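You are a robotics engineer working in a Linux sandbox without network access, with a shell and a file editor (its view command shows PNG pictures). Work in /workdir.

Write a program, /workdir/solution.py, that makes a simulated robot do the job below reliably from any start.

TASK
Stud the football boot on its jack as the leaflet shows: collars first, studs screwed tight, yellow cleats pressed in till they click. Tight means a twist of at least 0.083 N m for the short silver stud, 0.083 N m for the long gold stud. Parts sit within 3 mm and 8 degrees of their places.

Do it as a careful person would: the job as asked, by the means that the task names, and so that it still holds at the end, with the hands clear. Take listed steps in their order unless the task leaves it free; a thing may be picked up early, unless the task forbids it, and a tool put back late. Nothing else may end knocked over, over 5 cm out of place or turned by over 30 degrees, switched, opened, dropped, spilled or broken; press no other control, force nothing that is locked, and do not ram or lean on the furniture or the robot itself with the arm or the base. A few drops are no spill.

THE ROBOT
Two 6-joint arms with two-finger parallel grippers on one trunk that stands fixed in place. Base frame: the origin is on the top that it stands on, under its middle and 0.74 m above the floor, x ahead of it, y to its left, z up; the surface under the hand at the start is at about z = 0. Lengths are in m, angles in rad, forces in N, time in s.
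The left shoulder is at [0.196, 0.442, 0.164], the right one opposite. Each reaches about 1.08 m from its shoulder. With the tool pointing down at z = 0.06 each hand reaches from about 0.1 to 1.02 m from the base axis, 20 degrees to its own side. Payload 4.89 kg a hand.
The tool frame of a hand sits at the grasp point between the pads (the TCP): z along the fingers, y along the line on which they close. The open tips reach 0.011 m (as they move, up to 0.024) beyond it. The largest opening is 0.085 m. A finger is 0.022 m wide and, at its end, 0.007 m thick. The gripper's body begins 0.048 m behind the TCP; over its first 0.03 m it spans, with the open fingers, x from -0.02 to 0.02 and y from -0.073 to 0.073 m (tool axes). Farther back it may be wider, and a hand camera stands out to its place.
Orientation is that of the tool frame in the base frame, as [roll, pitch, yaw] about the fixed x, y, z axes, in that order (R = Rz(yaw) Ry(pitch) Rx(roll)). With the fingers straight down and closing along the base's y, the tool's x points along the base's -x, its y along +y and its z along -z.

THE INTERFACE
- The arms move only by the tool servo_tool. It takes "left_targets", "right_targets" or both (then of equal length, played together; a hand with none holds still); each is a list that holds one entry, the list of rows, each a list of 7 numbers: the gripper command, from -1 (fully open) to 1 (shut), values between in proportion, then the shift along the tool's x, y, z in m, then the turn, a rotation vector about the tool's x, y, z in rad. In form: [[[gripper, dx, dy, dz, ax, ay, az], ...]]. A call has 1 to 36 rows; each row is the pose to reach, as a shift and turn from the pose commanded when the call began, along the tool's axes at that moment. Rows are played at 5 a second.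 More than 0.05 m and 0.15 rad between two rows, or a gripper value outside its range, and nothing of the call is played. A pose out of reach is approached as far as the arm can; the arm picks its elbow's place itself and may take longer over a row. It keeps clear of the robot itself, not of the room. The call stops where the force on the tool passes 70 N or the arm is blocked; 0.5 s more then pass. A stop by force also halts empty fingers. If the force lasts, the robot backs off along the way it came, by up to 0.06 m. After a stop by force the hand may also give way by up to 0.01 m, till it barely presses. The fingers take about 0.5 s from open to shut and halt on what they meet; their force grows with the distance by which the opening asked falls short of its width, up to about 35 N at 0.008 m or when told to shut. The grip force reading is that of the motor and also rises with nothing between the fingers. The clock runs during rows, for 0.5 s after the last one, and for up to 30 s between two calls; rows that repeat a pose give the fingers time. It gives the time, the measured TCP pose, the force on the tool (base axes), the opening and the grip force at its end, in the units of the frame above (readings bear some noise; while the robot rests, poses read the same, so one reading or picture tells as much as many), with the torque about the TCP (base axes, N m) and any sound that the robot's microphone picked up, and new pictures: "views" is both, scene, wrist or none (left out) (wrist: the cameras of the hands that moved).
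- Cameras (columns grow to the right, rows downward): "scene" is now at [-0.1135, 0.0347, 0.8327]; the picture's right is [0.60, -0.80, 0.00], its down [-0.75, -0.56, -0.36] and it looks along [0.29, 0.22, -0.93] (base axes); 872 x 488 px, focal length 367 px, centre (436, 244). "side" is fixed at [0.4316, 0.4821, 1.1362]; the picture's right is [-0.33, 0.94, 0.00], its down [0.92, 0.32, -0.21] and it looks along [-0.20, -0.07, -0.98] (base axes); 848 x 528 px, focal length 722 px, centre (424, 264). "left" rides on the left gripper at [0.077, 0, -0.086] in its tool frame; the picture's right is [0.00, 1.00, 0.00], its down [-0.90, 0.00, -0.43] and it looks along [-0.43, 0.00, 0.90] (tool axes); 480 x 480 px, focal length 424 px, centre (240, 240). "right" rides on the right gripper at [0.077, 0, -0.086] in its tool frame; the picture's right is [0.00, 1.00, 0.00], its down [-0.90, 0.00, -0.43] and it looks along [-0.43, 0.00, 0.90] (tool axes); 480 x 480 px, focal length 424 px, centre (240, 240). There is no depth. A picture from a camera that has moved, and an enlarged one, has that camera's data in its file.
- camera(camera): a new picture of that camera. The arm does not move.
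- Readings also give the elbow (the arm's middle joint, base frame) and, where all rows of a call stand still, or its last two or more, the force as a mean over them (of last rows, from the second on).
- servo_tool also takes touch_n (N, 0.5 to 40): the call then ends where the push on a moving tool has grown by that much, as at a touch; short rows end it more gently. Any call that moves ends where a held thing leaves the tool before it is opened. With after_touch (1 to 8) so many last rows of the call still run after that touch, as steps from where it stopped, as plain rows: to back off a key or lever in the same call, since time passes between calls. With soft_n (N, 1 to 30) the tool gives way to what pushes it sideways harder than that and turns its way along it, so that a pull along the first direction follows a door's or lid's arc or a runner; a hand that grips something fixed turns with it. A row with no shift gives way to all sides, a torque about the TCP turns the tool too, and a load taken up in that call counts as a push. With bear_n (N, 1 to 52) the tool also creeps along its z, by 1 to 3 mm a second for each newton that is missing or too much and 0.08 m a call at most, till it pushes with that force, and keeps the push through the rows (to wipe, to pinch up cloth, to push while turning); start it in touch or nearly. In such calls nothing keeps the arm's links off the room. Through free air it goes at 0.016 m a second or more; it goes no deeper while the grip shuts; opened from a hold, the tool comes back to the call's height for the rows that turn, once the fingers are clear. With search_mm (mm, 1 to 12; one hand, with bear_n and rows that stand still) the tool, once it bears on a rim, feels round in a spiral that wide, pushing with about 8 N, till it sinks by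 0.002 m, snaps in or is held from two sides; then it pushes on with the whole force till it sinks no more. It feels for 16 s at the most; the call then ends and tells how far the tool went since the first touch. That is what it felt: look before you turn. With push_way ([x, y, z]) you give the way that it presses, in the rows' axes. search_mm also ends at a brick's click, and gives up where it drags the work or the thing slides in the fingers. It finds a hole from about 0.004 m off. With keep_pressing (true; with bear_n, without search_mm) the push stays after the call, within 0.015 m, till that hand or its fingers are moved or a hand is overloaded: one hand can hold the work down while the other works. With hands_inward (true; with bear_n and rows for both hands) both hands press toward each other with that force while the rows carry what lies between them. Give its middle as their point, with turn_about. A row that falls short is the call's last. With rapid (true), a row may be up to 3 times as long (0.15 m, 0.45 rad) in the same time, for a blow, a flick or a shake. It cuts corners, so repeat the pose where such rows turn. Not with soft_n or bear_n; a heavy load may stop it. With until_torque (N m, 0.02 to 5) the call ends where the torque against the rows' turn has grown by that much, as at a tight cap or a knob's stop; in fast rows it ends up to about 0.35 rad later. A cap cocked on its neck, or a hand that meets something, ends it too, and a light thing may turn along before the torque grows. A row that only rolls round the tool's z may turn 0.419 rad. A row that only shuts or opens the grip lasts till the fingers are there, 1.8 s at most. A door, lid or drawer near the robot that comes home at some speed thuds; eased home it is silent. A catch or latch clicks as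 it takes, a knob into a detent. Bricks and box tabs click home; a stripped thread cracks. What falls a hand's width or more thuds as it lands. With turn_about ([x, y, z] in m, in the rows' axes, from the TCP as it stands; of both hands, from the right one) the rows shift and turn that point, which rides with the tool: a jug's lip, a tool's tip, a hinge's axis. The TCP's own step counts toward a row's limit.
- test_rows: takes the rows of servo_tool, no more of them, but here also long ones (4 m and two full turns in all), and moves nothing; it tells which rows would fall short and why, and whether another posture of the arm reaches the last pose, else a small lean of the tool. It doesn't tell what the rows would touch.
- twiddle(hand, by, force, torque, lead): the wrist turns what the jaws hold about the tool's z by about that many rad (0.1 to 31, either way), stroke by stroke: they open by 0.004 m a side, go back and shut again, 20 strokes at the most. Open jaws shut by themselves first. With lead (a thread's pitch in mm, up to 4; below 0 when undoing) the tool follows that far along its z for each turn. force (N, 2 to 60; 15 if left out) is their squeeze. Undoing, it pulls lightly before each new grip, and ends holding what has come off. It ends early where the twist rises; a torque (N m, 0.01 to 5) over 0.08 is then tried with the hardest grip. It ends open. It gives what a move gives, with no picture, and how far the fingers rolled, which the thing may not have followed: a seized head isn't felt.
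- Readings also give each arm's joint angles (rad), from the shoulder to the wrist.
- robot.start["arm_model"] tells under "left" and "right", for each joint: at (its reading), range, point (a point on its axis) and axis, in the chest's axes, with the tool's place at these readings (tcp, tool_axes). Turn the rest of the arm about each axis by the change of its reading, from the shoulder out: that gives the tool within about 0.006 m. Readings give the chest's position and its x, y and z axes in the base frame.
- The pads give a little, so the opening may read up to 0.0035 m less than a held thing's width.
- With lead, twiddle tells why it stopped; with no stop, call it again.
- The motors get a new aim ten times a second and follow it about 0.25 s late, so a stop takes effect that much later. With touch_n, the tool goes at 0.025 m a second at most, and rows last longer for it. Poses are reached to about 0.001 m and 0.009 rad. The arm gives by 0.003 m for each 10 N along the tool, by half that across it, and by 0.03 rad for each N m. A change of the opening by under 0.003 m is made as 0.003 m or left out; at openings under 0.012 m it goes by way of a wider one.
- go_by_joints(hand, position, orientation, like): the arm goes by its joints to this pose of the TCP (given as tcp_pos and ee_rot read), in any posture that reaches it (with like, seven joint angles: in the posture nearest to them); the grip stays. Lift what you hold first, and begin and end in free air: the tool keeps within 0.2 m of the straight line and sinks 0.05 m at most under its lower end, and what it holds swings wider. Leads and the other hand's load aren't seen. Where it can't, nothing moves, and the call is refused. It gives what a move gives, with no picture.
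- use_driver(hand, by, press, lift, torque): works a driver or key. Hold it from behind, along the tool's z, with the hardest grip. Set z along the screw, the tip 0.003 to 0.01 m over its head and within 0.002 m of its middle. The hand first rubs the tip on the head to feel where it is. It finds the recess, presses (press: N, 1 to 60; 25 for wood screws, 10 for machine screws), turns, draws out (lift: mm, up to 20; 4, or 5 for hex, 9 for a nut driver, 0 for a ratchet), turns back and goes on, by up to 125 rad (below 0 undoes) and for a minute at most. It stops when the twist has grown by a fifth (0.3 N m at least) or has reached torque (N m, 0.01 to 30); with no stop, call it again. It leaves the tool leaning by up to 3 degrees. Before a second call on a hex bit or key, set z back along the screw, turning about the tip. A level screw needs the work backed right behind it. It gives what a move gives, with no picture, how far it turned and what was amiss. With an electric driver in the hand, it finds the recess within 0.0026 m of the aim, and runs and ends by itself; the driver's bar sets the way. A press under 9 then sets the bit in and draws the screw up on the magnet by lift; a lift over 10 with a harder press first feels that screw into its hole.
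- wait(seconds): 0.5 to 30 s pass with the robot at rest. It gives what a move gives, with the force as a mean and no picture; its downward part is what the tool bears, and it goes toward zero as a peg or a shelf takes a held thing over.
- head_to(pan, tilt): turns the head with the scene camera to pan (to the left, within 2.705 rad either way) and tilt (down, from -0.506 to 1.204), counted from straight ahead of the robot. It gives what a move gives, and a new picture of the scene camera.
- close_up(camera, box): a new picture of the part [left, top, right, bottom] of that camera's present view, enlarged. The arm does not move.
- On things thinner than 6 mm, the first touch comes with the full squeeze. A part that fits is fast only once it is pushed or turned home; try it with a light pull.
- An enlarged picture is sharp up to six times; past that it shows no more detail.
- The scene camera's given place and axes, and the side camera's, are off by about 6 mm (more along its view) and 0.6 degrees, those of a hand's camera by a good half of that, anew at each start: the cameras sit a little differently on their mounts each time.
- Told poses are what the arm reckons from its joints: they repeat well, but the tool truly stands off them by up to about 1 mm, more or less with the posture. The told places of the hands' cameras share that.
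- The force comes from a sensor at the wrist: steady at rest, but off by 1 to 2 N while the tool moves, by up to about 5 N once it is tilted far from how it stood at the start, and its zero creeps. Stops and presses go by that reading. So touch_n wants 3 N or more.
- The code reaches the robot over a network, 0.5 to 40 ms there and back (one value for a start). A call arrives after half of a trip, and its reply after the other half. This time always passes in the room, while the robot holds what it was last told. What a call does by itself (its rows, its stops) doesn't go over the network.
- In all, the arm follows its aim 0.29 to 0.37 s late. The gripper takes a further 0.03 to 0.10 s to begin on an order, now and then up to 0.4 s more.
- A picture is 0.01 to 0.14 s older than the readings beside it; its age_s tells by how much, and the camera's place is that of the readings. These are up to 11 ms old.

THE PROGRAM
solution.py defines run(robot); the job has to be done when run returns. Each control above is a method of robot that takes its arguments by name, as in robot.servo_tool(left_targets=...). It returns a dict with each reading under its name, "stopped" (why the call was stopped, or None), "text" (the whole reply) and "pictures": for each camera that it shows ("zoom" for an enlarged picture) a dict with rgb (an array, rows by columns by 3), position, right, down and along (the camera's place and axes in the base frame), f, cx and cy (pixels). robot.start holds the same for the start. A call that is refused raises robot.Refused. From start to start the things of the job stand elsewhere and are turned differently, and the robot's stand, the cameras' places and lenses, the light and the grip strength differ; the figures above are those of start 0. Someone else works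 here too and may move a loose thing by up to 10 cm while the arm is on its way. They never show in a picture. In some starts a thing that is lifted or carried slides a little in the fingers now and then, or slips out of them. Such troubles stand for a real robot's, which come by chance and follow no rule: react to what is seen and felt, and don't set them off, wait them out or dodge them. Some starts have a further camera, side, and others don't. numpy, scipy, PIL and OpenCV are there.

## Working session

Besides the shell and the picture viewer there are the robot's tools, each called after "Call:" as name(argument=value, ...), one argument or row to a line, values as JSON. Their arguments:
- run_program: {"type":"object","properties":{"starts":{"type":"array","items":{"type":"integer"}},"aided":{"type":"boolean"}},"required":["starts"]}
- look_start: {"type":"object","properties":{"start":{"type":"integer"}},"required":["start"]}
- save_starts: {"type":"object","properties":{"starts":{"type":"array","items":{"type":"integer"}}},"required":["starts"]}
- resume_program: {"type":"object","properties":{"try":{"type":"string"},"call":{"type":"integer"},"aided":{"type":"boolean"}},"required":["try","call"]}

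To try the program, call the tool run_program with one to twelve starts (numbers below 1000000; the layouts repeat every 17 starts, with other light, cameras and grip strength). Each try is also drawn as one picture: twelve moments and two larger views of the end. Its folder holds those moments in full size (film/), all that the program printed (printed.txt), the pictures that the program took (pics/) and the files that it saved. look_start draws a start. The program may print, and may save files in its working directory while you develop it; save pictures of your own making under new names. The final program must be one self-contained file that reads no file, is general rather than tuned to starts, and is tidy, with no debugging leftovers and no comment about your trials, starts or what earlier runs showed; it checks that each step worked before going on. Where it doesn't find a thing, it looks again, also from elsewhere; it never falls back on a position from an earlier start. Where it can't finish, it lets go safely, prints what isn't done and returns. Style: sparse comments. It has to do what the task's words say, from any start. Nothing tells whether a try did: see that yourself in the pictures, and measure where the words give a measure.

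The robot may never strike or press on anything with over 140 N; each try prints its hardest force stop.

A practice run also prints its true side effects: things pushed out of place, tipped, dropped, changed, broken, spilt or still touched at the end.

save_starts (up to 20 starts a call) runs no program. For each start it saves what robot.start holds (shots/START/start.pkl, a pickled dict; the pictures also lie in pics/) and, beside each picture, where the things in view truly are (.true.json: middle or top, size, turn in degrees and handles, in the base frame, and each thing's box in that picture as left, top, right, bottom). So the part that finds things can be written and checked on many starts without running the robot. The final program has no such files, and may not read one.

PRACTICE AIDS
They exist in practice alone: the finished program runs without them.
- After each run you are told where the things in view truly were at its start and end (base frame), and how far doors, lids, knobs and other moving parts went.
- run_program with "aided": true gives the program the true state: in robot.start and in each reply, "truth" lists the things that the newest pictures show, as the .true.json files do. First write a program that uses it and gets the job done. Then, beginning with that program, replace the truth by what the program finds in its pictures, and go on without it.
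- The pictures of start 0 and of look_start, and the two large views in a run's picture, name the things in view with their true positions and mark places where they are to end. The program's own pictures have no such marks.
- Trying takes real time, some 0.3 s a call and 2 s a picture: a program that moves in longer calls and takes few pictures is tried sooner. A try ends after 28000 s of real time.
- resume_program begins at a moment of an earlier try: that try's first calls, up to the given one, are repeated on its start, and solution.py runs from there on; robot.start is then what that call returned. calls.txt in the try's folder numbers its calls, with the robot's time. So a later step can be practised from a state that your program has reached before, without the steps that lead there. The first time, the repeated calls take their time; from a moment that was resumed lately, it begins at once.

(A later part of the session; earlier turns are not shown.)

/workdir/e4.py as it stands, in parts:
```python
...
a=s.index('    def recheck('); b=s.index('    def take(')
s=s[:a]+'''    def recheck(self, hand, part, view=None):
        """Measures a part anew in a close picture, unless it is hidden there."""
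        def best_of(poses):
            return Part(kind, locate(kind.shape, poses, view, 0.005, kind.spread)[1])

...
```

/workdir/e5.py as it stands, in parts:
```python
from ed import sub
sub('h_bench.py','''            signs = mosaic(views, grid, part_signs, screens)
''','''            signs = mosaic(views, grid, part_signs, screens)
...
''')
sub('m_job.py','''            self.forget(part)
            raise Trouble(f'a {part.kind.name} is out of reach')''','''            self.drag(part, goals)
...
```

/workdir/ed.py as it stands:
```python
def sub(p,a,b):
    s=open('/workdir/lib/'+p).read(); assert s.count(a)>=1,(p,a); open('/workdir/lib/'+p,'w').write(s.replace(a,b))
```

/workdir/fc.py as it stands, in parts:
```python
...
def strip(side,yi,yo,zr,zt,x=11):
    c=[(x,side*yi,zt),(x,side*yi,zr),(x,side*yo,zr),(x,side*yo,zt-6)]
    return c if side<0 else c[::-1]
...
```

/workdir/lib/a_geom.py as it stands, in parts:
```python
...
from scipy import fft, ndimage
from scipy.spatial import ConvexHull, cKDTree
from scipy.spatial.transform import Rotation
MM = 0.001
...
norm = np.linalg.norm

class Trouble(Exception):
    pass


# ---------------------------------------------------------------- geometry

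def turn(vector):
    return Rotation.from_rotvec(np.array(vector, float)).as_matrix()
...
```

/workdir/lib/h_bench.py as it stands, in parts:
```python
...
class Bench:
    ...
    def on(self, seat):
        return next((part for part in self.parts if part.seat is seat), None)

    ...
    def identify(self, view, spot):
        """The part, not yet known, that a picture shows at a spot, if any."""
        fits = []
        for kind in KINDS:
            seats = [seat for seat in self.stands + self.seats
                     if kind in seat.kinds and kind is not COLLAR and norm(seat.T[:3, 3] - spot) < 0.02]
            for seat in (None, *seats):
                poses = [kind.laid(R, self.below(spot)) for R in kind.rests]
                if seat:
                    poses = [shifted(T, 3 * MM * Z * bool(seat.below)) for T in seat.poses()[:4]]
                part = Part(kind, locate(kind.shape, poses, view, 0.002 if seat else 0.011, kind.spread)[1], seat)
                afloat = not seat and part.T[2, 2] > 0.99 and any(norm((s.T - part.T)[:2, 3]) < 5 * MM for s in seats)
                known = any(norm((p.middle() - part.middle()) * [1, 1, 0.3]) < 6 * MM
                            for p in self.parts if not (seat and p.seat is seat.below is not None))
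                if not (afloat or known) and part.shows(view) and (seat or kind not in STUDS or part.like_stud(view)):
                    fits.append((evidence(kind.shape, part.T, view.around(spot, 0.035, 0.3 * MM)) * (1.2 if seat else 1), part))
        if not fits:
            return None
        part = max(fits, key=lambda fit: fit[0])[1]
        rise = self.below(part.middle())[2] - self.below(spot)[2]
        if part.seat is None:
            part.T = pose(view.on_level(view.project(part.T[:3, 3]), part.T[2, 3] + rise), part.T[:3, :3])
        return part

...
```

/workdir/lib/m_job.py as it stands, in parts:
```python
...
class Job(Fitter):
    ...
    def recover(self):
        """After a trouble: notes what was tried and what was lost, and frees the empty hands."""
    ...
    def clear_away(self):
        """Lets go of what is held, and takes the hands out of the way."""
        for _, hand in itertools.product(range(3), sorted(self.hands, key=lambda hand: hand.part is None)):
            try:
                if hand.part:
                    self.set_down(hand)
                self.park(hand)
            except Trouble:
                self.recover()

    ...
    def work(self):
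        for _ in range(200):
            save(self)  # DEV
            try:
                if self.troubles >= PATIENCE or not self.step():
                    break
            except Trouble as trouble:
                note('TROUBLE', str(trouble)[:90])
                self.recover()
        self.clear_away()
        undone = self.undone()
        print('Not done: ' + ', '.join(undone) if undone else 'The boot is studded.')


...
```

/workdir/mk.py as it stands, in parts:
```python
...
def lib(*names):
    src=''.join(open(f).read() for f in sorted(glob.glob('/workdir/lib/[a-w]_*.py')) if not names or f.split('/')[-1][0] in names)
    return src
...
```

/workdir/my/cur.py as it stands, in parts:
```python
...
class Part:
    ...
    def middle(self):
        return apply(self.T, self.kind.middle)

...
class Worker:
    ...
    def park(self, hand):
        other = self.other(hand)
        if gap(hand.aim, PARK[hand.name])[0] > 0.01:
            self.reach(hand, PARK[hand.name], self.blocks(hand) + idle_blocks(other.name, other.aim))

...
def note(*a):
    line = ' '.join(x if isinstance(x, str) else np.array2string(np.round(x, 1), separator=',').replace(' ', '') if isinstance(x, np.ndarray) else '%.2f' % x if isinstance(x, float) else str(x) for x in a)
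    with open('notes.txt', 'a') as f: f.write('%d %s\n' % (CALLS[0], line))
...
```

```bash
cd /workdir && cat lib/j_moves.py lib/k_carry.py
```

```text
# ------------------------------------------------------ moving and looking

SWEEPS = np.array([0.42, 0.16, -0.1, -0.36])


class Worker:
    """Both hands, and what they know of the bench."""

    def __init__(self, robot):
        self.hands, self.bench = [Hand(robot, name) for name in ('right', 'left')], None
        self.lost, self.stuck, self.shunned, self.trying = [], [], [], None
        self.troubles = self.vain_searches = 0
        self.chance = np.random.default_rng(0)

    def other(self, hand):
        return self.hands[hand is self.hands[0]]

    def blocks(self, hand, *without):
        """What a hand has to keep clear of, with the other one parked."""
        if self.bench:
            known = self.bench.blocks(hand.part, *without)
        else:
            wall = max(0.63, hand.aim[0, 3] + 0.2) / MM
            known = [*TRUNK, Block(box((100, 900), (-900, 900), (0, 270))), Block(box((wall, 999), (-900, 900), (0, 1500)))]
        return [TABLE, *known, *PARKED[self.other(hand).name]]

    def reach(self, hand, T, blocks):
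        def way(A, B):
            return route(hand.name, A, B, hand.balls(), blocks)

        if poses := way(hand.aim, T):
            return hand.move(poses)
        for via in (PARK[hand.name], *[pose((0.36, T[1, 3], 0.4), down(yaw)) for yaw in (0, 1.5, -1.5, 3)]):
            if arm_room(hand.name, [via], hand.balls(), blocks)[0] > 0.02 and (
                    last := way(via, T)) and (first := way(hand.aim, via)):
                return hand.move(first + last)
        raise Trouble('no free way')

    def park(self, hand):
        other = self.other(hand)
        if gap(hand.aim, PARK[hand.name])[0] > 0.01:
            self.reach(hand, PARK[hand.name], self.blocks(hand) + idle_blocks(other.name, other.aim))

    def travel(self, hand, T, opening=None):
        self.park(self.other(hand))
        if opening is not None and abs(opening - hand.opening) > MM:
            hand.grip(opening)
        self.reach(hand, T, self.blocks(hand))

    def effort(self, hand, tools, haste=1.0):
        """A cost for each tool pose, for the way to it and for being like one that went wrong before."""
        distance, angle = gap(hand.aim, np.array(tools))
        failures = [gap(T, np.array(tools)) for name, T in self.shunned if name == hand.name]
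        return haste * (0.6 * distance + 0.12 * angle) + sum(2.0 * (d < 0.03) * (a < 0.3) for d, a in failures)

    def wide(self, hand):
        view, other = hand.look(), self.other(hand)
        view.screens += [*arm_blocks(hand.name, hand.aim), *arm_blocks(other.name, other.aim), *TRUNK]
        return view

    def sweep(self, ys, xs=(0.2, 0.39), neighbours=2):
        """Pictures from high over these strips of the bench, each with its neighbours from a step aside."""
        views = []
        for k, y in enumerate(ys):
            hand = self.hands[int(y > 0)]
            for x in xs[::(-1) ** k]:
                R = down(0, (22 if x < 0.3 else 7) * DEG)
                T = pose(np.array([x, y, 0.58]) - R @ MOUNT[:3, 3], R)
                self.travel(hand, T, OPEN)
                if hand.mount is MOUNT:
                    hand.calibrate()
                views.append(self.wide(hand))
                for step in (np.sign(0.3 - x) * X, -np.sign(y) * Y)[:neighbours]:
                    hand.go(shifted(T, 0.06 * step))
                    views.append(self.wide(hand))
        return views

    def survey(self):
        """Finds the fixtures and whatever else stands on the bench, and gives the pictures."""
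        self.park(self.hands[0])
        self.park(self.hands[1])
        views = self.sweep(SWEEPS + self.chance.uniform(-0.06, 0.06) * bool(self.troubles))
        fits = [find_fixture(views[::3], *shapes) for shapes in FIXTURES]
        note('fixtures', *[float(q) for q, _ in fits])
        if min(quality for quality, _ in fits) < 0.6:
            self.troubles += 5
            raise Trouble('the holder, the tray or the boot was not found')
        bench = Bench(*[T for _, T in fits])
        ys = [T[1, 3] for _, T in fits]
        if min(ys) - 0.24 < min(SWEEPS):
            views += self.sweep([min(ys) - 0.3])
        clouds = [relief(views[i], views[i + 1:i + 3]) for i in range(0, len(views), 3)]
        bench.others, bench.skirts = other_things(clouds, [*TRUNK, *bench.fixtures])
        bench.others += [fence(min(ys) - 0.42, -1), fence(max(ys) + 0.42, 1)]
        self.bench = bench
        return [view for i, view in enumerate(views) if i % 3 != 1]

    def overlook(self, point, distance=0.26):
        """Brings a camera to where it has a clear view of a point, and gives its hand."""
        options, rim = [], point + ring(0.012, 0.003, 6)
        screens = [b for b in self.bench.screens() if b.high[2] > point[2] + 0.02]
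        for hand in self.hands:
            poses = [hand.aim]
            for yaw, tilt, far in itertools.product(range(-135, 181, 45), (25, 8, -10, 45, 60), (0, 0.14)):
                R = down(yaw * DEG, tilt * DEG)
                poses.append(pose(point - R @ (MOUNT[:3, 3] + (distance + far) * MOUNT[:3, 2]), R))
            for T in itertools.compress(poses, arm_room(hand.name, poses, hand.balls(), self.blocks(hand))[0] > 0.02):
                camera = T @ MOUNT
                ray = point - camera[:3, 3]
                u, v, depth = ray @ camera[:3, :3]
                if 0.7 < depth / distance < 1.7 and abs(u) < 0.4 * depth and -0.4 < v / depth < 0.02:
                    hidden = np.any([b.hides(rim, camera[:3, 3]) for b in screens], 0).mean()
                    cost = 4 * hidden + (norm(ray[:2]) / ray[2]) ** 2 + 2 * depth + 0.1 * (T is not hand.aim)
                    options.append((cost + self.effort(hand, [T])[0], hand, T))
        if not options:
            raise Trouble('a place is out of sight')
        _, hand, T = min(options, key=lambda option: option[0])
        if T is not hand.aim:
            self.travel(hand, T)
        return hand

    def inspect(self, spot):
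        hand = self.overlook(spot)
        view = hand.zoom(spot, 0.035)
        view.screens += self.bench.screens()
        part = self.bench.identify(view, spot)
        if part and part.kind in self.bench.missing():
            self.bench.add(part)
            note('found', part.kind.name[:7], part.middle() / MM, 'lean', np.arccos(part.T[2, 2].clip(-1, 1)) / DEG, bool(part.seat))
        else:
            self.bench.blanks.append(spot)

    def hunt(self, views, most):
        """Inspects the likeliest spots in these pictures till no part is missing."""
        bench = self.bench
        spots = bench.spots(views)
        for _ in range(most):
            here = self.hands[0].aim if gap(self.hands[0].aim, PARK['right'])[0] > 0.01 else self.hands[1].aim
            spots = [(s, p, kinds) for s, p, kinds in spots if set(kinds) & set(bench.missing())
                     and all(norm((part.middle() - p)[:2]) > 0.01 for part in bench.parts)]
            if not spots:
                break
            spot = max(spots, key=lambda s: min(s[0], 0.9) * 0.5 ** sum(norm(b - s[1]) < 0.01 for b in bench.blanks)
                       / (1 + norm((s[1] - here[:3, 3])[:2])))[1]
            spots = [s for s in spots if norm(s[1] - spot) > 0.008]
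            try:
                self.inspect(spot)
            except Trouble:
                bench.blanks.append(spot)


# ---------------------------------------------------------------- carrying

class Carrier(Worker):
    def goals(self, seats, part):
        return [Goal(T, T[2, 3], seat) for seat in seats if part.kind in seat.kinds and self.bench.vacant(seat, part)
                for T in seat.poses()]

    def best_goal(self, hand, grasp, width, goals, blocks):
        tools = np.array([goal.T @ grasp for goal in goals])
        tools[:, 2, 3] += release_pose(goals[0], grasp, width + PLAY)[1]
        costs = way_costs(hand.name, tools, width + PLAY, blocks) + self.effort(hand, tools, 0.5)
        costs += [goal.cost for goal in goals]
        return costs.min(), goals[costs.argmin()]

    def plan(self, part, goals, limit=np.inf, tilts=TILTS, jaws=None, **pads):
        """The easiest way to take a part such that it can be put at one of the goals; None if there is none."""
        floor, options, plans = self.bench.floor(part), [], []
        blocks = {hand: self.blocks(hand, part) for hand in self.hands}
        for jaw in (part.kind.jaws if jaws is None else jaws) if goals else ():
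            width, found = np.ptp(part.kind.shape.corners @ jaw), holds(part, floor, jaw, goals[0], tilts, **pads)
            tools = np.array([part.T @ grasp for _, grasp in found])
            for hand in self.hands if found else ():
                costs = way_costs(hand.name, tools, width + PLAY, blocks[hand])
                if costs.min() < np.inf:
                    costs += view_costs(tools, part.middle(), blocks[hand]) + self.effort(hand, tools)
                    options += [Plan(cost + own, hand, grasp, width) for cost, (own, grasp) in zip(costs, found)]
        for plan in sorted(options, key=lambda plan: plan.cost)[:80]:
            if plan.cost >= limit or plans and (len(plans) > 3 or plan.cost > plans[0].cost):
                break
            cost = plan.cost + self.best_goal(plan.hand, plan.grasp, plan.width, goals, blocks[plan.hand])[0]
            plans += [plan._replace(cost=cost)] * int(cost < limit)
        return min(plans, key=lambda plan: plan.cost, default=None)

    def places(self, part, R, onward):
        """Free places to lay a part in this attitude, from which it is easily taken on to one of the onward goals."""
        kind = part.kind
        laid = [(kind.laid(turn(yaw * DEG * Z) @ R, p), p[2]) for p in self.bench.free_points(part) for yaw in range(0, 360, 30)]
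        poses, costs = np.array([T for T, _ in laid]), np.full(len(laid), np.inf)
        for hand in self.hands if laid and onward else ():
            blocks, level = self.blocks(hand, part), abs(kind.jaws @ R[2])
            for jaw in kind.jaws[level < level.min() + 0.01][::5 if kind is COLLAR and R[2, 2] > 0.99 else 1]:
                width = np.ptp(kind.shape.corners @ jaw)
                found = holds(Part(kind, poses[0]), laid[0][1], jaw, onward[0], TILTS)
                for own, grasp in sorted(found, key=lambda hold: hold[0])[:3]:
                    own += self.best_goal(hand, grasp, width, onward, blocks)[0]
                    if own < np.inf:
                        costs = np.minimum(costs, own + way_costs(hand.name, poses @ grasp, width + PLAY, blocks))
        return [Goal(*laid[i], None, costs[i] - costs.min()) for i in costs.argsort()[:40] if costs[i] < np.inf]

    def forget(self, part):
        """Has a part looked for anew."""
        self.bench.parts.remove(part)
        self.lost.append(part.middle())

    def recheck(self, hand, part, view=None):
        """Measures a part anew in a close picture, unless it is hidden there."""
        def best_of(poses):
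            return Part(kind, locate(kind.shape, poses, view, 0.005, kind.spread)[1])

        def offset(T):
            return norm((seen.T - T)[:2, 3])

        view, kind, seat = view or hand.zoom(part.middle(), 0.03), part.kind, part.seat
        view.screens += self.bench.screens(part)
        if not len(part.outline(view)):
            return
        spins = (0,) if kind is COLLAR else range(-30, 30, 10) if seat and kind in STUDS else (0, -8, 8)
        poses = [pose(part.T[:3, 3], turn(spin * DEG * Z) @ part.T[:3, :3]) for spin in spins]
        seen = best_of(poses)
        if abs(part.T[2, 2]) > 0.8 and not seat and (kind is COLLAR or offset(part.T) > 1.5 * MM or not seen.shows(view)):
            seen = best_of(poses + [kind.laid(R, self.bench.below(part.middle())) for R in kind.rests if abs(R[2, 2]) > 0.99])
        shown = seen.shows(view)
        if seat and seat.below:
            points = view.on_level(view.project(seen.T[:3, 3]), seat.T[2, 3] + np.arange(7)[:, None] * MM)
            seen.T[:3, 3] = min(points, key=lambda point: norm(point[:2] - seat.T[:2, 3]))
        note('recheck', part.kind.name[:7], np.round(np.multiply(getattr(seen, 'stat', 0), 100)), (seen.T - part.T)[:3, 3] / MM, gap(seen.T, part.T)[1] / DEG)
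        if not shown or seat and (min(offset(seat.T), offset(part.T)) > 2.5 * MM or seen.T[2, 2] < 0.985):
            self.forget(part)
            raise Trouble(f'a {kind.name} is not where it should be')
        part.T = seen.T

    def take(self, part, goals, **ways):
        """Shuts a hand on a part; gives that hand, or None if no grasp suits the goals."""
        plan = self.plan(part, goals, **ways)
        for _ in range(4):
            if plan is None:
                return None
            hand, before = plan.hand, back(part.T @ plan.grasp, STANDOFF)
            self.trying = (hand.name, part.T @ plan.grasp)
            self.travel(hand, before, plan.width + PLAY)
            self.recheck(hand, part)
            plan = self.plan(part, goals, **ways)
            if plan and plan.hand is hand and np.dot(gap(before, back(part.T @ plan.grasp, STANDOFF)), (1, 0.05)) < 0.03:
                break
        else:
            raise Trouble('no steady grasp')
        tool = part.T @ plan.grasp
        self.trying = (hand.name, tool)
        self.travel(hand, back(tool, STANDOFF), plan.width + PLAY)
        hand.go(back(tool, 0.018), 0.015)
        if hand.feel(tool):
            if gap(hand.at(), tool)[0] > 3 * MM:
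                raise Trouble('the fingers met something')
            hand.go(shifted(hand.aim, MM * Z))
        hand.clasp(plan.width)
        note('pick', hand.name, 'cost', plan.cost, 'tilt', np.arcsin(tool[2, 0]) / DEG, 'w', plan.width / MM, hand.width() / MM, hand.read('ft_force'))
        if hand.empty() or goals[0].seat and abs(hand.width() - plan.width) > 4.5 * MM:
            self.forget(part)
            raise Trouble(f'the fingers missed a {part.kind.name}')
        hand.part, hand.hold, hand.source = part, inverse(hand.at()) @ part.T, Goal(part.T, self.bench.floor(part), part.seat)
        hand.hold[1, 3], part.seat, self.trying = inverse(plan.grasp)[1, 3], None, None
        return hand

    def plan_drag(self, part, goals):
        """A hand, its pose on top of a part, and a shift that brings the part to where it can be taken."""
        body, options = apply(part.T, part.kind.shape.corners), []
        tools = touches(np.r_[part.middle()[:2], body[:, 2].max()])
        blocks = {hand: self.blocks(hand, part) for hand in self.hands}
        costs = {hand: way_costs(hand.name, tools, 0, blocks[hand]) + self.effort(hand, tools) for hand in self.hands}
        for length, way in itertools.product((0.02, 0.04, 0.07, 0.1), ring(1, 0, 12)):
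            shifts = np.linspace(0, length, 6)[:, None] * way
            clear = [min(block.distance(body + shift + 2 * MM * Z).min() for block in blocks[self.hands[0]])
                     for shift in shifts]
            if min(clear[1:]) < min(clear[0] - 0.5 * MM, 0):
                continue
            start, part.T = part.T, shifted(part.T, shifts[-1])
            onward, part.T = self.plan(part, goals, **any_ways(part)[1]), start
            for hand in self.hands if onward else ():
                fit = np.argsort(costs[hand])[:min(150, np.isfinite(costs[hand]).sum())]
                total = costs[hand][fit]
                for shift in shifts[[2, 5]] if len(fit) else ():
                    total += way_costs(hand.name, pose(shift) @ tools[fit], 0, blocks[hand]) / 4
                options += [(cost + onward.cost + 40 * length, hand, tools[i], shifts[-1])
                            for cost, i in zip(total, fit) if cost < np.inf]
        return min(options, key=lambda option: option[0], default=None)

    def drag(self, part, goals):
        """Draws a part that can't be taken out of its corner, with the shut fingertips on its top."""
        if plan := self.plan_drag(part, goals):
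            _, hand, tool, shift = plan
            self.trying = (hand.name, tool)
            self.travel(hand, back(tool, STANDOFF), 0)
            hand.go(shifted(tool, 4 * MM * Z), 0.015)
            hand.push(hand.bear(hand.aim) + 4, tool[2, 3] - 4 * MM)
            note('drag', hand.name, tool[:3, 2], shift / MM, (hand.at() - tool)[:3, 3] / MM, hand.read('mean force'))
            hand.play(line(hand.aim, shifted(hand.aim, shift), 3 * MM))
            note('  dragged', hand.read('ft_force'))
            hand.go(back(shifted(hand.aim, 6 * MM * Z), STANDOFF), 0.015)
            self.lost.append(part.middle() + shift)

    def check_hold(self, hand, view):
        """Measures how the part sits in the fingers, but for its distance from the camera."""
        part, tool = hand.part, hand.at()
        held, shape, fits = tool @ hand.hold, part.kind.shape, []
        middle = apply(held, part.kind.middle)
        near, ray = view.around(middle, 0.028, 0.2 * MM), unit(middle - view.eye)
        across = unit(np.cross(tool[:3, 1], ray))
        axes = np.c_[across, np.cross(ray, across), ray]
        for spin, slide in itertools.product((0, -15, 15, 30) if part.kind in STUDS else (0,), (0, -2, 2, -4, 4)):
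            T = shifted(held, slide * MM * across) @ pose(R=turn(spin * DEG * Z))
            T = refine([(shape, near)], T, [MM, 0.5 * MM, 0, 0.03, 0.08, 0.03], axes, (8, 5, 3, 2))
            fits.append((match(shape, T, near) - np.dot(gap(T @ pose(R=turn(-spin * DEG * Z)), held), (10, 0.1)), T))
        part.T = max(fits, key=lambda fit: fit[0])[1]
        hold = inverse(tool) @ part.T
        note('hold', match(shape, part.T, near), (hold - hand.hold)[:3, 3] / MM, turn_of(hold[:3, :3] @ hand.hold[:3, :3].T) / DEG, hand.width() / MM)
        hand.hold = hold

    def find_seat(self, hand, seat, view):
        """How far a seat is from where it was taken to be, across the line of sight."""
        view.screens.append(hand.part.block())
        place = seat.below or seat
        quality, T = locate(seat.mark, [place.T], view, 0.003, [2 * MM, 2 * MM, 0, 0, 0, 0])
        shift, ray = T[:3, 3] - place.T[:3, 3], unit(T[:3, 3] - view.eye)
        note('seat', quality, (shift - shift @ ray * ray) / MM)
        if seat.below:
            self.recheck(hand, self.bench.on(seat.below), view)
        return (shift - shift @ ray * ray) * (quality > 0.6)

    def aim(self, hand, goals):
        """Brings the held part near the best goal; gives that, the tool's pose for it and how far this is raised."""
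        part, opening = hand.part, hand.width() + PLAY
        for _ in range(3):
            cost, goal = self.best_goal(hand, inverse(hand.hold), hand.width(), goals, self.blocks(hand))
            if cost == np.inf:
                break
            first, lift = release_pose(goal, inverse(hand.hold), opening)
            self.trying = (hand.name, first)
            self.travel(hand, back(shifted(first, RISE * Z), STANDOFF))
            if goal.seat is None:
                return goal, first, lift
            view = hand.zoom([goal.T[:3, 3], apply(hand.aim @ hand.hold, part.kind.middle)], 0.025)
            self.check_hold(hand, view)
            shift = self.find_seat(hand, goal.seat, view)
            spins = [shifted(goal.T, shift) @ pose(R=turn(spin * DEG * Z)) for spin in range(-40, 41, 2)
                     if spin == 0 or part.kind is not CLEAT]
            goal = goal._replace(T=min(spins, key=lambda T: gap(T, part.T)[1]), floor=goal.floor + shift[2])
            tool, lift = release_pose(goal, inverse(hand.hold), opening)
            if gap(tool, first)[1] < 0.1:
                return goal, tool, lift
        raise Trouble('no room to put the part')

    def lower(self, hand, tool, depth):
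        """Lowers a part this deep into its seat; where it bears on the rim, tries again a little aside."""
        for T in probes(tool):
            above = shifted(T, (depth + 2.5 * MM) * Z)
            hand.go(above, 0.02)
            idle = hand.bear(above)
            push = hand.bear(shifted(T, max(depth - 3.5 * MM, -0.5 * MM) * Z)) - idle
            note('probe', (T - tool)[:3, 3] / MM, push, (hand.at() - hand.aim)[:3, 3] / MM)
            if push < 4:
                return T
            hand.go(above)
        raise Trouble('a part does not go into its seat')

    def release(self, hand, goal):
        part = hand.part
        part.T, part.seat, hand.part = goal.T, goal.seat, None
        hand.grip(hand.width() + PLAY)
        hand.go(back(hand.aim, STANDOFF), 0.015)
        return part

    def put(self, hand, goals):
        """Puts the held part at one of the goals, and looks that it is there."""
        goal, tool, lift = self.aim(hand, goals)
        if goal.seat:
            hand.bear(shifted(self.lower(hand, tool, hand.part.kind.depth - lift), -0.5 * MM * Z))
        else:
            hand.go(shifted(tool, RISE * Z), 0.015)
            hand.feel(tool)
        note('put', 'lift', lift / MM, (hand.at() - tool)[:3, 3] / MM, hand.read('ft_force'), 'tilt', np.arcsin(tool[2, 0]) / DEG, goal.T[:3, 3] / MM)
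        part = self.release(hand, goal)
        if goal.seat:
            self.recheck(hand, part)
        else:
            self.forget(part)
        self.trying = None
        return part
```

```bash
cd /workdir && cat lib/l_fit.py; cat off.py; cat tb.py
```

```text
# --------------------------------------------------------------- fastening

TIGHT = 0.083
FLAT, ACROSS, CORNERS = 60 * DEG, 13 * MM, 15 * MM
THREAD_TURN = 37


class Spanner:
    """A hand that holds a stud by its flats and turns it stroke by stroke."""

    def __init__(self, hand, goal, blocks):
        self.hand, self.seat, self.width = hand, goal.seat, hand.width()
        self.tool = pose(goal.T[:3, 3] + (tip_of(ACROSS) + 2.3 * MM) * Z, upright(hand.aim))
        rolls = np.arange(-360, 361, 5) * DEG
        stuck = rolls[arm_room(hand.name, rolled(self.tool, rolls), gripper_balls(0.02), blocks)[0] < MM]
        self.low, self.high = stuck[stuck < 0].max() + 10 * DEG, stuck[stuck > 0].min() - 10 * DEG
        if self.high - self.low < FLAT + 0.7:
            raise Trouble('no room to turn a stud')
        self.angle, self.flats, self.planes = 0.0, 0.0, []
        self.mark_plane()

    def stroke(self, angle, **options):
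        """Rolls forward and counts how far the stud followed; tells whether a torque stopped it."""
        stopped = self.hand.roll(angle, **options)
        T = self.hand.at()
        self.angle += (turn_of(self.tool[:3, :3].T @ T[:3, :3])[2] - self.angle + 0.3) % (2 * np.pi) - 0.3
        lag = FLAT / 2 - np.arccos(np.clip(self.hand.width() - self.width + ACROSS, ACROSS, CORNERS) / CORNERS)
        self.seat.turned += self.angle - lag - self.flats
        self.flats = self.angle - lag
        self.mark_plane()
        return stopped

    def mark_plane(self):
        """The stud's axis lies in the plane between the shut pads."""
        T = self.hand.at()
        self.planes.append([*T[:2, 1], T[:2, 1] @ (T - self.tool)[:2, 3]])

    def back_round(self):
        """Opens, and goes back to the first flats in reach, centred on the stud."""
        planes = np.vstack([self.planes[-4:], 0.2 * X, 0.2 * Y])
        axis = shifted(self.tool, [*np.linalg.lstsq(planes[:, :2], planes[:, 2], rcond=None)[0], 0])
        self.flats = self.low + (self.flats - self.low) % FLAT
        self.hand.grip(CORNERS + 4.5 * MM)
        self.hand.roll(self.flats - self.angle)
        self.hand.go(rolled(axis, [self.flats])[0])
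        self.angle = self.flats

    def run_down(self):
        """One long stroke; tells whether the twist rose."""
        self.back_round()
        self.hand.clasp(ACROSS)
        self.mark_plane()
        return self.stroke(self.high - self.angle, until_torque=0.06)

    def tighten(self):
        """Turns slowly till the pads ride up the corners; gives the most twist that the stud stood at rest."""
        self.back_round()
        zero, most = self.hand.twist(), 0.0
        self.hand.clasp(ACROSS)
        for _ in range(min(9, int((self.high - self.angle) / 0.1))):
            self.stroke(0.1)
            most = max(most, self.hand.twist() - zero)
            note('  tight', int(most * 1000), self.hand.width() / MM, self.seat.turned)
            if most > 1.6 * TIGHT or self.angle - self.flats > 0.1:
                break
        return most


class Fitter(Carrier):
    def start_stud(self, hand, goals):
        """Sets the held stud in an insert and turns it till the thread has taken; gives its goal."""
        rolls, grasp = np.arange(-0.3, 2.3, 0.25), inverse(hand.hold)
        tools = [T for goal in goals for T in rolled(shifted(goal.T, 3 * MM * Z) @ grasp, rolls)]
        free = arm_room(hand.name, tools, gripper_balls(0.02), self.blocks(hand, *self.bench.parts))[0]
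        free = free.reshape(len(goals), -1).min(1)
        goal, tool, _ = self.aim(hand, [goal._replace(cost=5 * (clear < MM)) for goal, clear in zip(goals, free)])
        tip = -hand.part.kind.depth * Z
        for T in probes(pose(apply(goal.T, tip) - upright(tool) @ apply(hand.hold, tip), upright(tool))):
            hand.go(shifted(T, RISE * Z), 0.02)
            idle = hand.bear(hand.aim)
            for _ in range(2):
                hand.push(idle + 3.5, T[2, 3])
                note('  set', (hand.at() - T)[:3, 3] / MM, hand.read('mean force')[2] - idle)
                hand.roll(0.6)
                hand.bear(hand.aim)
            if hand.tug(idle):
                goal.seat.turned = 1.2
                return goal
        raise Trouble('a stud does not take the thread')

    def screw(self, hand, goal):
        """Screws a stud whose thread has taken down tight."""
        part, hand.part = hand.part, None
        part.T, part.seat = goal.T, goal.seat
        spanner, twists = Spanner(hand, goal, self.blocks(hand, *self.bench.parts)), []
        for _ in range(40):
            if twists or spanner.run_down():
                twist = spanner.tighten()
                twists += [twist] * int(twist > 0.6 * TIGHT)
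            best = sum(sorted(twists)[-3:]) / 3
            if len(twists) > 5 or best > 1.35 * TIGHT or goal.seat.turned > 1.5 * THREAD_TURN:
                break
        note('screwed', np.array(twists) * 1000, goal.seat.turned, spanner.low / DEG, spanner.high / DEG)
        hand.grip(CORNERS + 4.5 * MM)
        hand.go(back(hand.aim, STANDOFF), 0.015)
        if best < TIGHT or goal.seat.turned < 0.85 * THREAD_TURN:
            raise Trouble('a stud does not go down tight')
        goal.seat.fast = True

    def press(self, hand, cleat):
        """Pushes a cleat that stands in its slot home with the shut fingertips."""
        top = pose(apply(cleat.T, (cleat.kind.shape.corners[:, 2].max() + tip_of(0)) * Z), upright(hand.aim))
        hand.grip(0)
        hand.go(shifted(top, 5 * MM * Z), 0.02)
        hand.push(hand.bear(hand.aim) + 50, top[2, 3] - 0.025)
        cleat.seat.fast = hand.clicked()
        note('pressed', cleat.seat.fast, (hand.at() - top)[:3, 3] / MM, hand.read('mean force'))
        hand.go(back(top, STANDOFF), 0.015)
        if not cleat.seat.fast:
            raise Trouble('a cleat does not click')

    def fit(self, seats):
        """Fastens a stud or a cleat in one of these seats: one that stands there, or else one from the holder."""
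        kind = seats[0].kinds[0]
        begun = [part for part in self.bench.parts if part.seat in seats]
        ways = dict(tilts=[0], jaws=kind.jaws[1::2])
        plans = [(self.plan(part, self.goals(seats, part), **ways), part)
                 for part in begun or self.bench.parts if part.kind is kind and part.seat and not part.seat.fast]
        part = min(plans, key=lambda plan: plan[0].cost if plan[0] else np.inf)[1]
        note('=== fit', kind.name, bool(begun))
        goals = self.goals(seats, part)
        hand = self.take(part, goals, **ways)
        if not hand:
            self.forget(part)
            raise Trouble(f'a {kind.name} is out of reach')
        if not (begun and hand.tug()):
            hand.lift()
            if kind is CLEAT:
                self.press(hand, self.put(hand, goals))
            else:
                self.screw(hand, self.start_stud(hand, goals))
        elif kind is CLEAT:
            self.release(hand, hand.source).seat.fast = True
        else:
            self.screw(hand, hand.source._replace(T=hand.source.seat.T))
        self.trying = None
import sys,pickle,time,mk
open('/workdir/my/cur.py','w').write(mk.lib()+open('/workdir/lib/x_dev.py').read())
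sys.path.insert(0,'/workdir/my')
import cur
from cur import *
cur.note=lambda *a:None
class NoRobot:
    start={}; Refused=KeyError
cur.INSERT=cur.BORE
def state(run,call): return restore(NoRobot(),run,call)
def names(job,hand):
    b=job.bench; N={id(TABLE):'table'}
    for n,L in (('trunk',TRUNK),('fix',b.fixtures),('other',b.others),('parked',PARKED[job.other(hand).name])):
        for i,x in enumerate(L): N[id(x)]=f'{n}{i}'
    return N
def why(job,hand,T,opening,part=None):
    N=names(job,hand); tool=gripper_balls(opening); q=joints(hand.name,[T])
    if joint_room(q)[0]<0: return 'joint '+str(q[0].round(1))
    B=arm_balls(hand.name,q,tool)[0]; out=[]
    B=B[:-2]
    for k in job.blocks(hand,part):
        d=k.distance(B[:,:3])-B[:,3]
        if d.min()<.0035: out.append('%s:b%d:%.0f'%(N.get(id(k),'part'),d.argmin(),d.min()/MM))
    own=arm_room(hand.name,[T],tool,[])[0][0]
    return ' '.join(out)+(' own%.0f'%(own/MM) if own<.004 else '')
def pics(run):
    d=pickle.load(open(f'/workdir/runs/{run}/log.pkl','rb'))
    for e in d['log']: e['v']=View(cv2.imdecode(e['png'],1),e['T'],e['f'],e['centre'],finger_blocks(e['tool'],e['opening']))
    return d
def pic(d,call): return min(d['log'],key=lambda e:abs(e['call']-call))['v']
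def idn(job,d,c,spot):
    b=job.bench; view=pic(d,c); view.screens+=b.screens()
    for kind in KINDS:
        seats=[s for s in b.stands+b.seats if kind in s.kinds and kind is not COLLAR and norm(s.T[:3,3]-spot)<.02]
        for seat in (None,*seats):
            poses=[kind.laid(R,b.below(spot)) for R in kind.rests]
            if seat: poses=[shifted(T,3*MM*Z*bool(seat.below)) for T in seat.poses()[:4]]
            part=Part(kind,locate(kind.shape,poses,view,.002 if seat else .011,kind.spread)[1],seat)
            print(c,kind.name[:8],bool(seat),part.shows(view),kind in STUDS and part.like_stud(view),np.round(getattr(part,'stat',0),2),(part.T[:3,3]/MM).round(1),part.T[2,2].round(2),round(evidence(kind.shape,part.T,view.around(spot,.035,.3*MM)),1))
import sys,glob,itertools
for pat in sys.argv[1:]:
  for run in sorted(glob.glob('/workdir/runs/'+pat)):
    L=[l.rstrip().split(' ',1) for l in open(run+'/notes.txt')]
    ev=[(c,t.replace('TROUBLE ','').replace('short silver stud','S').replace('long gold stud','G').replace('yellow cleat','C').replace('red collar','R')[:46]) for c,t in L if t.startswith(('TROUBLE','DROP','searched')) and 'on purpose' not in t]
    out=[]
    for k,g in itertools.groupby(ev,key=lambda e:e[1]):
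        g=list(g); out.append('%s %s%s'%(g[0][0],k,' x%d'%len(g) if len(g)>1 else ''))
    print(run.split('/')[-1],'; '.join(out))
```

```bash
cd /workdir && cp -r lib lib_bak_026 && cat > e6.py <<'EOF'
from ed import sub
sub('a_geom.py','from scipy.spatial import ConvexHull, cKDTree','from scipy.spatial import ConvexHull, QhullError, cKDTree')
sub('a_geom.py','''class Trouble(Exception):
    pass
''','''class Trouble(Exception):
    """A step did not work out."""


# A picture that shows nothing usable ends in one of the numerical errors.
FAULTS = (Trouble, ArithmeticError, LookupError, ValueError, QhullError, cv2.error)
''')
sub('m_job.py','''            except Trouble as trouble:
                note('TROUBLE', str(trouble)[:90])
                self.recover()
''','''            except FAULTS as fault:
                print('Held up:', fault)
                note('TROUBLE', str(fault)[:90]); isinstance(fault, Trouble) or traceback.print_exc()
                self.recover()
''')
sub('m_job.py','''                self.park(hand)
            except Trouble:
                self.recover()''','''                self.park(hand)
            except FAULTS:
                self.recover()''')
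sub('h_bench.py','''                known = any(norm((p.middle() - part.middle()) * [1, 1, 0.3]) < 6 * MM
                            for p in self.parts if not (seat and p.seat is seat.below is not None))
''','''                beneath = self.on(seat.below) if seat and seat.below else None
                known = any(norm((other.middle() - part.middle()) * [1, 1, 0.3]) < 6 * MM
                            for other in self.parts if other is not beneath)
''')
EOF
python3 e6.py && cat > fin.py <<'EOF'
import mk,ast,re,sys
src=mk.lib()
lines=[l for l in src.split('\n') if not l.strip().startswith('note(') and '# DEV' not in l]
src='\n'.join(lines)
compile(src,'s','exec')
out=sys.argv[1] if len(sys.argv)>1 else '/workdir/my/final.py'
open(out,'w').write(src)
print(len(lines),'lines')
for i,l in enumerate(lines):
    if len(l)>120: print('long',i+1,len(l),l.strip()[:70])
tree=ast.parse(src)
loads={n.id for n in ast.walk(tree) if isinstance(n,ast.Name) and isinstance(n.ctx,ast.Load)}|{n.attr for n in ast.walk(tree) if isinstance(n,ast.Attribute) and isinstance(n.ctx,ast.Load)}
for n in ast.walk(tree):
    if isinstance(n,(ast.FunctionDef,ast.ClassDef)) and n.name not in loads and n.name not in('run','__init__'): print('unused def',n.name)
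    if isinstance(n,ast.FunctionDef):
        ld={m.id for m in ast.walk(n) if isinstance(m,ast.Name) and isinstance(m.ctx,ast.Load)}
        st={m.id for m in ast.walk(n) if isinstance(m,ast.Name) and isinstance(m.ctx,ast.Store)}|{a.arg for a in n.args.args}
        for v in st-ld-{'_','self'}: print('unused local',n.name,v)
    if isinstance(n,ast.Attribute) and isinstance(n.ctx,ast.Store) and n.attr not in loads: print('unused attr',n.attr)
for n in tree.body:
    if isinstance(n,ast.Assign):
        for m in ast.walk(n):
            if isinstance(m,ast.Name) and isinstance(m.ctx,ast.Store) and m.id not in loads: print('unused global',m.id)
import builtins
defined={n.id for n in ast.walk(tree) if isinstance(n,ast.Name) and isinstance(n.ctx,ast.Store)}|{n.name for n in ast.walk(tree) if isinstance(n,(ast.FunctionDef,ast.ClassDef,ast.ExceptHandler))}|{a.arg for a in ast.walk(tree) if isinstance(a,ast.arg)}|{(a.asname or a.name) for a in ast.walk(tree) if isinstance(a,ast.alias)}|set(dir(builtins))
print('undefined',{n.id for n in ast.walk(tree) if isinstance(n,ast.Name)}-defined)
EOF
python3 fin.py; python3 tb.py '026*' | cut -c1-1500
```

```text
1940 lines
long 460 125 GOLD: (0.66, yellow > 0.2 and red < 0.25), SILVER: (0.53, yellow < 0.2
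long 514 122 start, end = np.float32(points[near]) @ self.normals - self.offsets, n
long 709 122 BOOT_RIM = Outline([[(b, y, SOLE) for y, _, b, _ in LAST] + [(a, y, SO
long 710 130 BOOT_MARKS = Outline([ring(2.4, INSERT_TOP - SOLE, 10) + p for p in FR
long 719 122 pegs = [Block(drum(r, 0, z), T @ pose((x * MM, y * MM, 0))) for x, y, 
long 726 123 return [(a, y, SOLE), (b, y, SOLE), (a - 1, y, waist), (b + 1, y, wais
long 745 122 strip = np.array([(11, outer, root + 0.8 * length), (11, outer, root),
long 925 125 return seen[np.ix_(*[np.minimum((np.arange(n) + stride // 2) // stride
long 1040 121 if np.quantile(c[:, 2], 0.7) > 0.019 and (np.ptp(c[:, :2], axis=0).max
long 1173 128 fits.append((evidence(kind.shape, part.T, view.around(spot, 0.035, 0.3
long 1265 128 for yaw, lean in itertools.product(range(0, 360, 20), [0 * Z, *np.vsta
long 1275 124 steps = ((0, 0), (1, 0), (-1, 0), (0, 1), (0, -1), (2, 0), (-2, 0), (1
long 1302 124 known = [*TRUNK, Block(box((100, 900), (-900, 900), (0, 270))), Block(
long 1464 129 laid = [(kind.laid(turn(yaw * DEG * Z) @ R, p), p[2]) for p in self.be
long 1497 122 if abs(part.T[2, 2]) > 0.8 and not seat and (kind is COLLAR or offset(
long 1498 126 seen = best_of(poses + [kind.laid(R, self.bench.below(part.middle())) 
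long 1519 121 if plan and plan.hand is hand and np.dot(gap(before, back(part.T @ pla
long 1535 126 hand.part, hand.hold, hand.source = part, inverse(hand.at()) @ part.T,
long 1904 124 here, behind = arm_room(hand.name, [hand.aim, back(hand.aim, STANDOFF)
unused local edges eye
unused global _
unused global _
unused global _
unused global _
undefined set()
026_start34 105 DROP G [233.2,-59.9,71.]; 122 the fingers missed a S; 162 DROP C [332.2,32.7,64.8]; 210 stopped in row 9 (left hand): the held thing l; 251 DROP C [371.2,-108.6,71.7]; 316 DROP S [359.5,-90.4,104.6]; 408 DROP S [333.9,-111.1,61.]; 423 DROP S [358.3,-82.7,76.4]; 436 DROP S [346.8,-71.7,78.5]; 622 searched 0; 631 DROP S [370.6,-81.2,82.2]; 651 a C is out of reach x3; 1155 DROP S [344.7,9.7,82.7]
026_start35 103 DROP G [311.8,44.3,74.9]; 207 DROP C [355.6,1.2,57.]; 253 DROP S [249.8,247.8,58.2]; 287 stopped in row 3 (left hand): the arm was bloc; 314 DROP G [264.7,-102.9,86.7]; 336 DROP G [336.1,-53.9,93.8]; 346 the fingers missed a S x9; 440 a S is not where it should be; 451 DROP C [296.3,-51.9,78.4]; 474 DROP G [253.6,-103.2,82.]; 494 DROP G [362.7,-52.4,93.2]; 517 DROP C [204.,-56.6,71.5]; 575 DROP R [426.4,392.,164.5]; 597 DROP R [383.5,260.2,203.7]; 675 DROP R [440.,244.9,193.6]; 802 DROP R [275.,2.8,59.9]; 812 the fingers missed a R; 867 searched 0; 894 DROP C [335.9,-84.,66.9]; 1089 DROP S [442.4,130.4,176.1]; 1328 DROP S [398.8,130.4,207.7]; 1362 DROP S [345.7,80.2,119.7]; 1381 DROP S [216.6,145.7,81.6]; 1427 DROP S [389.2,112.2,165.4]; 1441 DROP S [381.4,61.2,101.9]; 1502 searched 0; 1511 DROP S [223.9,-75.5,88.7]; 1541 DROP S [218.,59.1,45.3]; 1574 searched 0; 1736 DROP S [391.1,120.5,176.8]; 1773 searched 0
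026_start36 162 DROP S [239.9,16.7,70.3]; 200 DROP C [410.5,-67.9,67.4]; 224 DROP G [392.4,-11.7,107.9]; 255 DROP C [331.5,-2.,88.9]; 291 DROP S [283.9,-56.8,65.1]; 329 DROP S [267.8,-50.5,78.7]; 376 a C is not where it should be; 396 DROP C [339.5,-7.5,105.]; 482 DROP C [207.2,-73.2,72.2]; 504 DROP C [143.1,-100.4,59.4]; 549 DROP R [344.4,438.6,201.1]; 780 searched 1; 874 searched 0; 883 DROP S [243.2,179.1,99.7]; 914 DROP S [303.2,-8.9,118.6]; 1146 DROP S [285.5,9.4,76.8]; 1428 DROP S [377.7,156.,197.6]; 1443 DROP S [410.3,169.3,192.1]; 1475 searched 0; 1475 a S is out of reach x3; 1487 DROP G [389.4,267.1,222.1]
026_start38 127 DROP S [381.4,-218.1,89.6]; 142 DROP S [417.,-206.8,83.9]; 158 DROP S [330.2,-129.5,102.]; 173 a S is not where it should be; 259 DROP C [442.6,-260.8,91.]; 294 DROP G [292.8,-201.8,92.9]; 317 DROP G [324.1,-190.8,85.2]; 370 DROP C [379.9,-145.7,79.1]; 400 DROP S [320.,-92.2,96.5]; 422 no steady grasp x2; 494 DROP C [340.9,-128.7,86.5]; 510 the fingers missed a S; 521 stopped in row 5 (left hand): the held thing l; 528 a S is not where it should be; 586 a C is not where it should be; 611 DROP S [502.6,-226.,77.2]; 620 a C is not where it should be; 646 DROP S [263.6,12.8,192.7]; 660 a C is not where it should be x51
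026_start39 168 DROP G [384.4,158.1,59.]; 212 the fingers missed a C; 241 DROP S [377.,77.7,91.9]; 294 DROP S [245.4,-43.9,90.5]; 383 DROP R [374.2,418.2,180.7]; 405 DROP R [369.,407.,200.8]; 429 DROP R [308.,492.,162.6]; 452 DROP R [330.8,486.6,200.4]; 540 DROP R [182.1,-13.8,86.1]; 562 DROP R [349.,142.6,162.2]; 631 no free way; 660 DROP R [420.4,85.9,92.]; 727 DROP R [182.1,51.1,80.]; 916 DROP R [200.4,-36.,199.4]; 1027 searched 1; 1037 DROP S [285.4,68.6,90.6]; 1120 searched 1; 1170 searched 0; 1179 DROP C [226.9,-55.7,72.5]; 1194 DROP C [345.1,-38.3,83.2]; 1209 DROP C [217.2,-85.1,73.2]; 2123 DROP G [381.6,292.9,211.3]; 2154 DROP G [284.7,55.2,64.]
026_start48 127 a G is not where it should be; 155 DROP S [299.7,-22.9,145.2]; 179 a S is not where it should be; 203 DROP S [334.3,-153.1,61.1]; 214 stopped in row 3 (right hand): the held thing ; 261 DROP G [291.8,-90.3,128.6]; 275 DROP G [282.,-148.,63.5]; 331 a C is not where it should be; 388 DROP S [273.1,-29.9,98.]; 441 DROP C [357.8,-86.1,101.2]; 459 DROP S [312.6,-148.1,97.6]; 475 stopped in row 12 (right hand): the held thing; 515 a C is not where it should be; 580 DROP R [331.3,254.9,198.2]; 658 DROP R [331.8,232.,226.1]; 665 a R is out of reach; 675 DROP R [250.9,192.6,170.9]; 681 a R is out of reach; 692 DROP R [172.7,173.7,200.6]; 699 a R is out of reach; 727 searched 0; 784 DROP R [351.3,-81.9,134.7]; 813 searched 0; 838 stopped in row 2 (right hand): the held thing ; 949 DROP R [355.,-178.2,86.9]; 1077 a stud does not go down tight; 1081 a S is not where it should be; 1112 DROP S [174.,41.3,63.]; 1126 DROP S [250.2,-31.6,102.8]; 1141 DROP S [216.4,-60.4,68.3]; 1278 searched 1 x5; 2086 DROP S [296.5,22.8,209.4]; 2106 a G is not where it should be x41
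```

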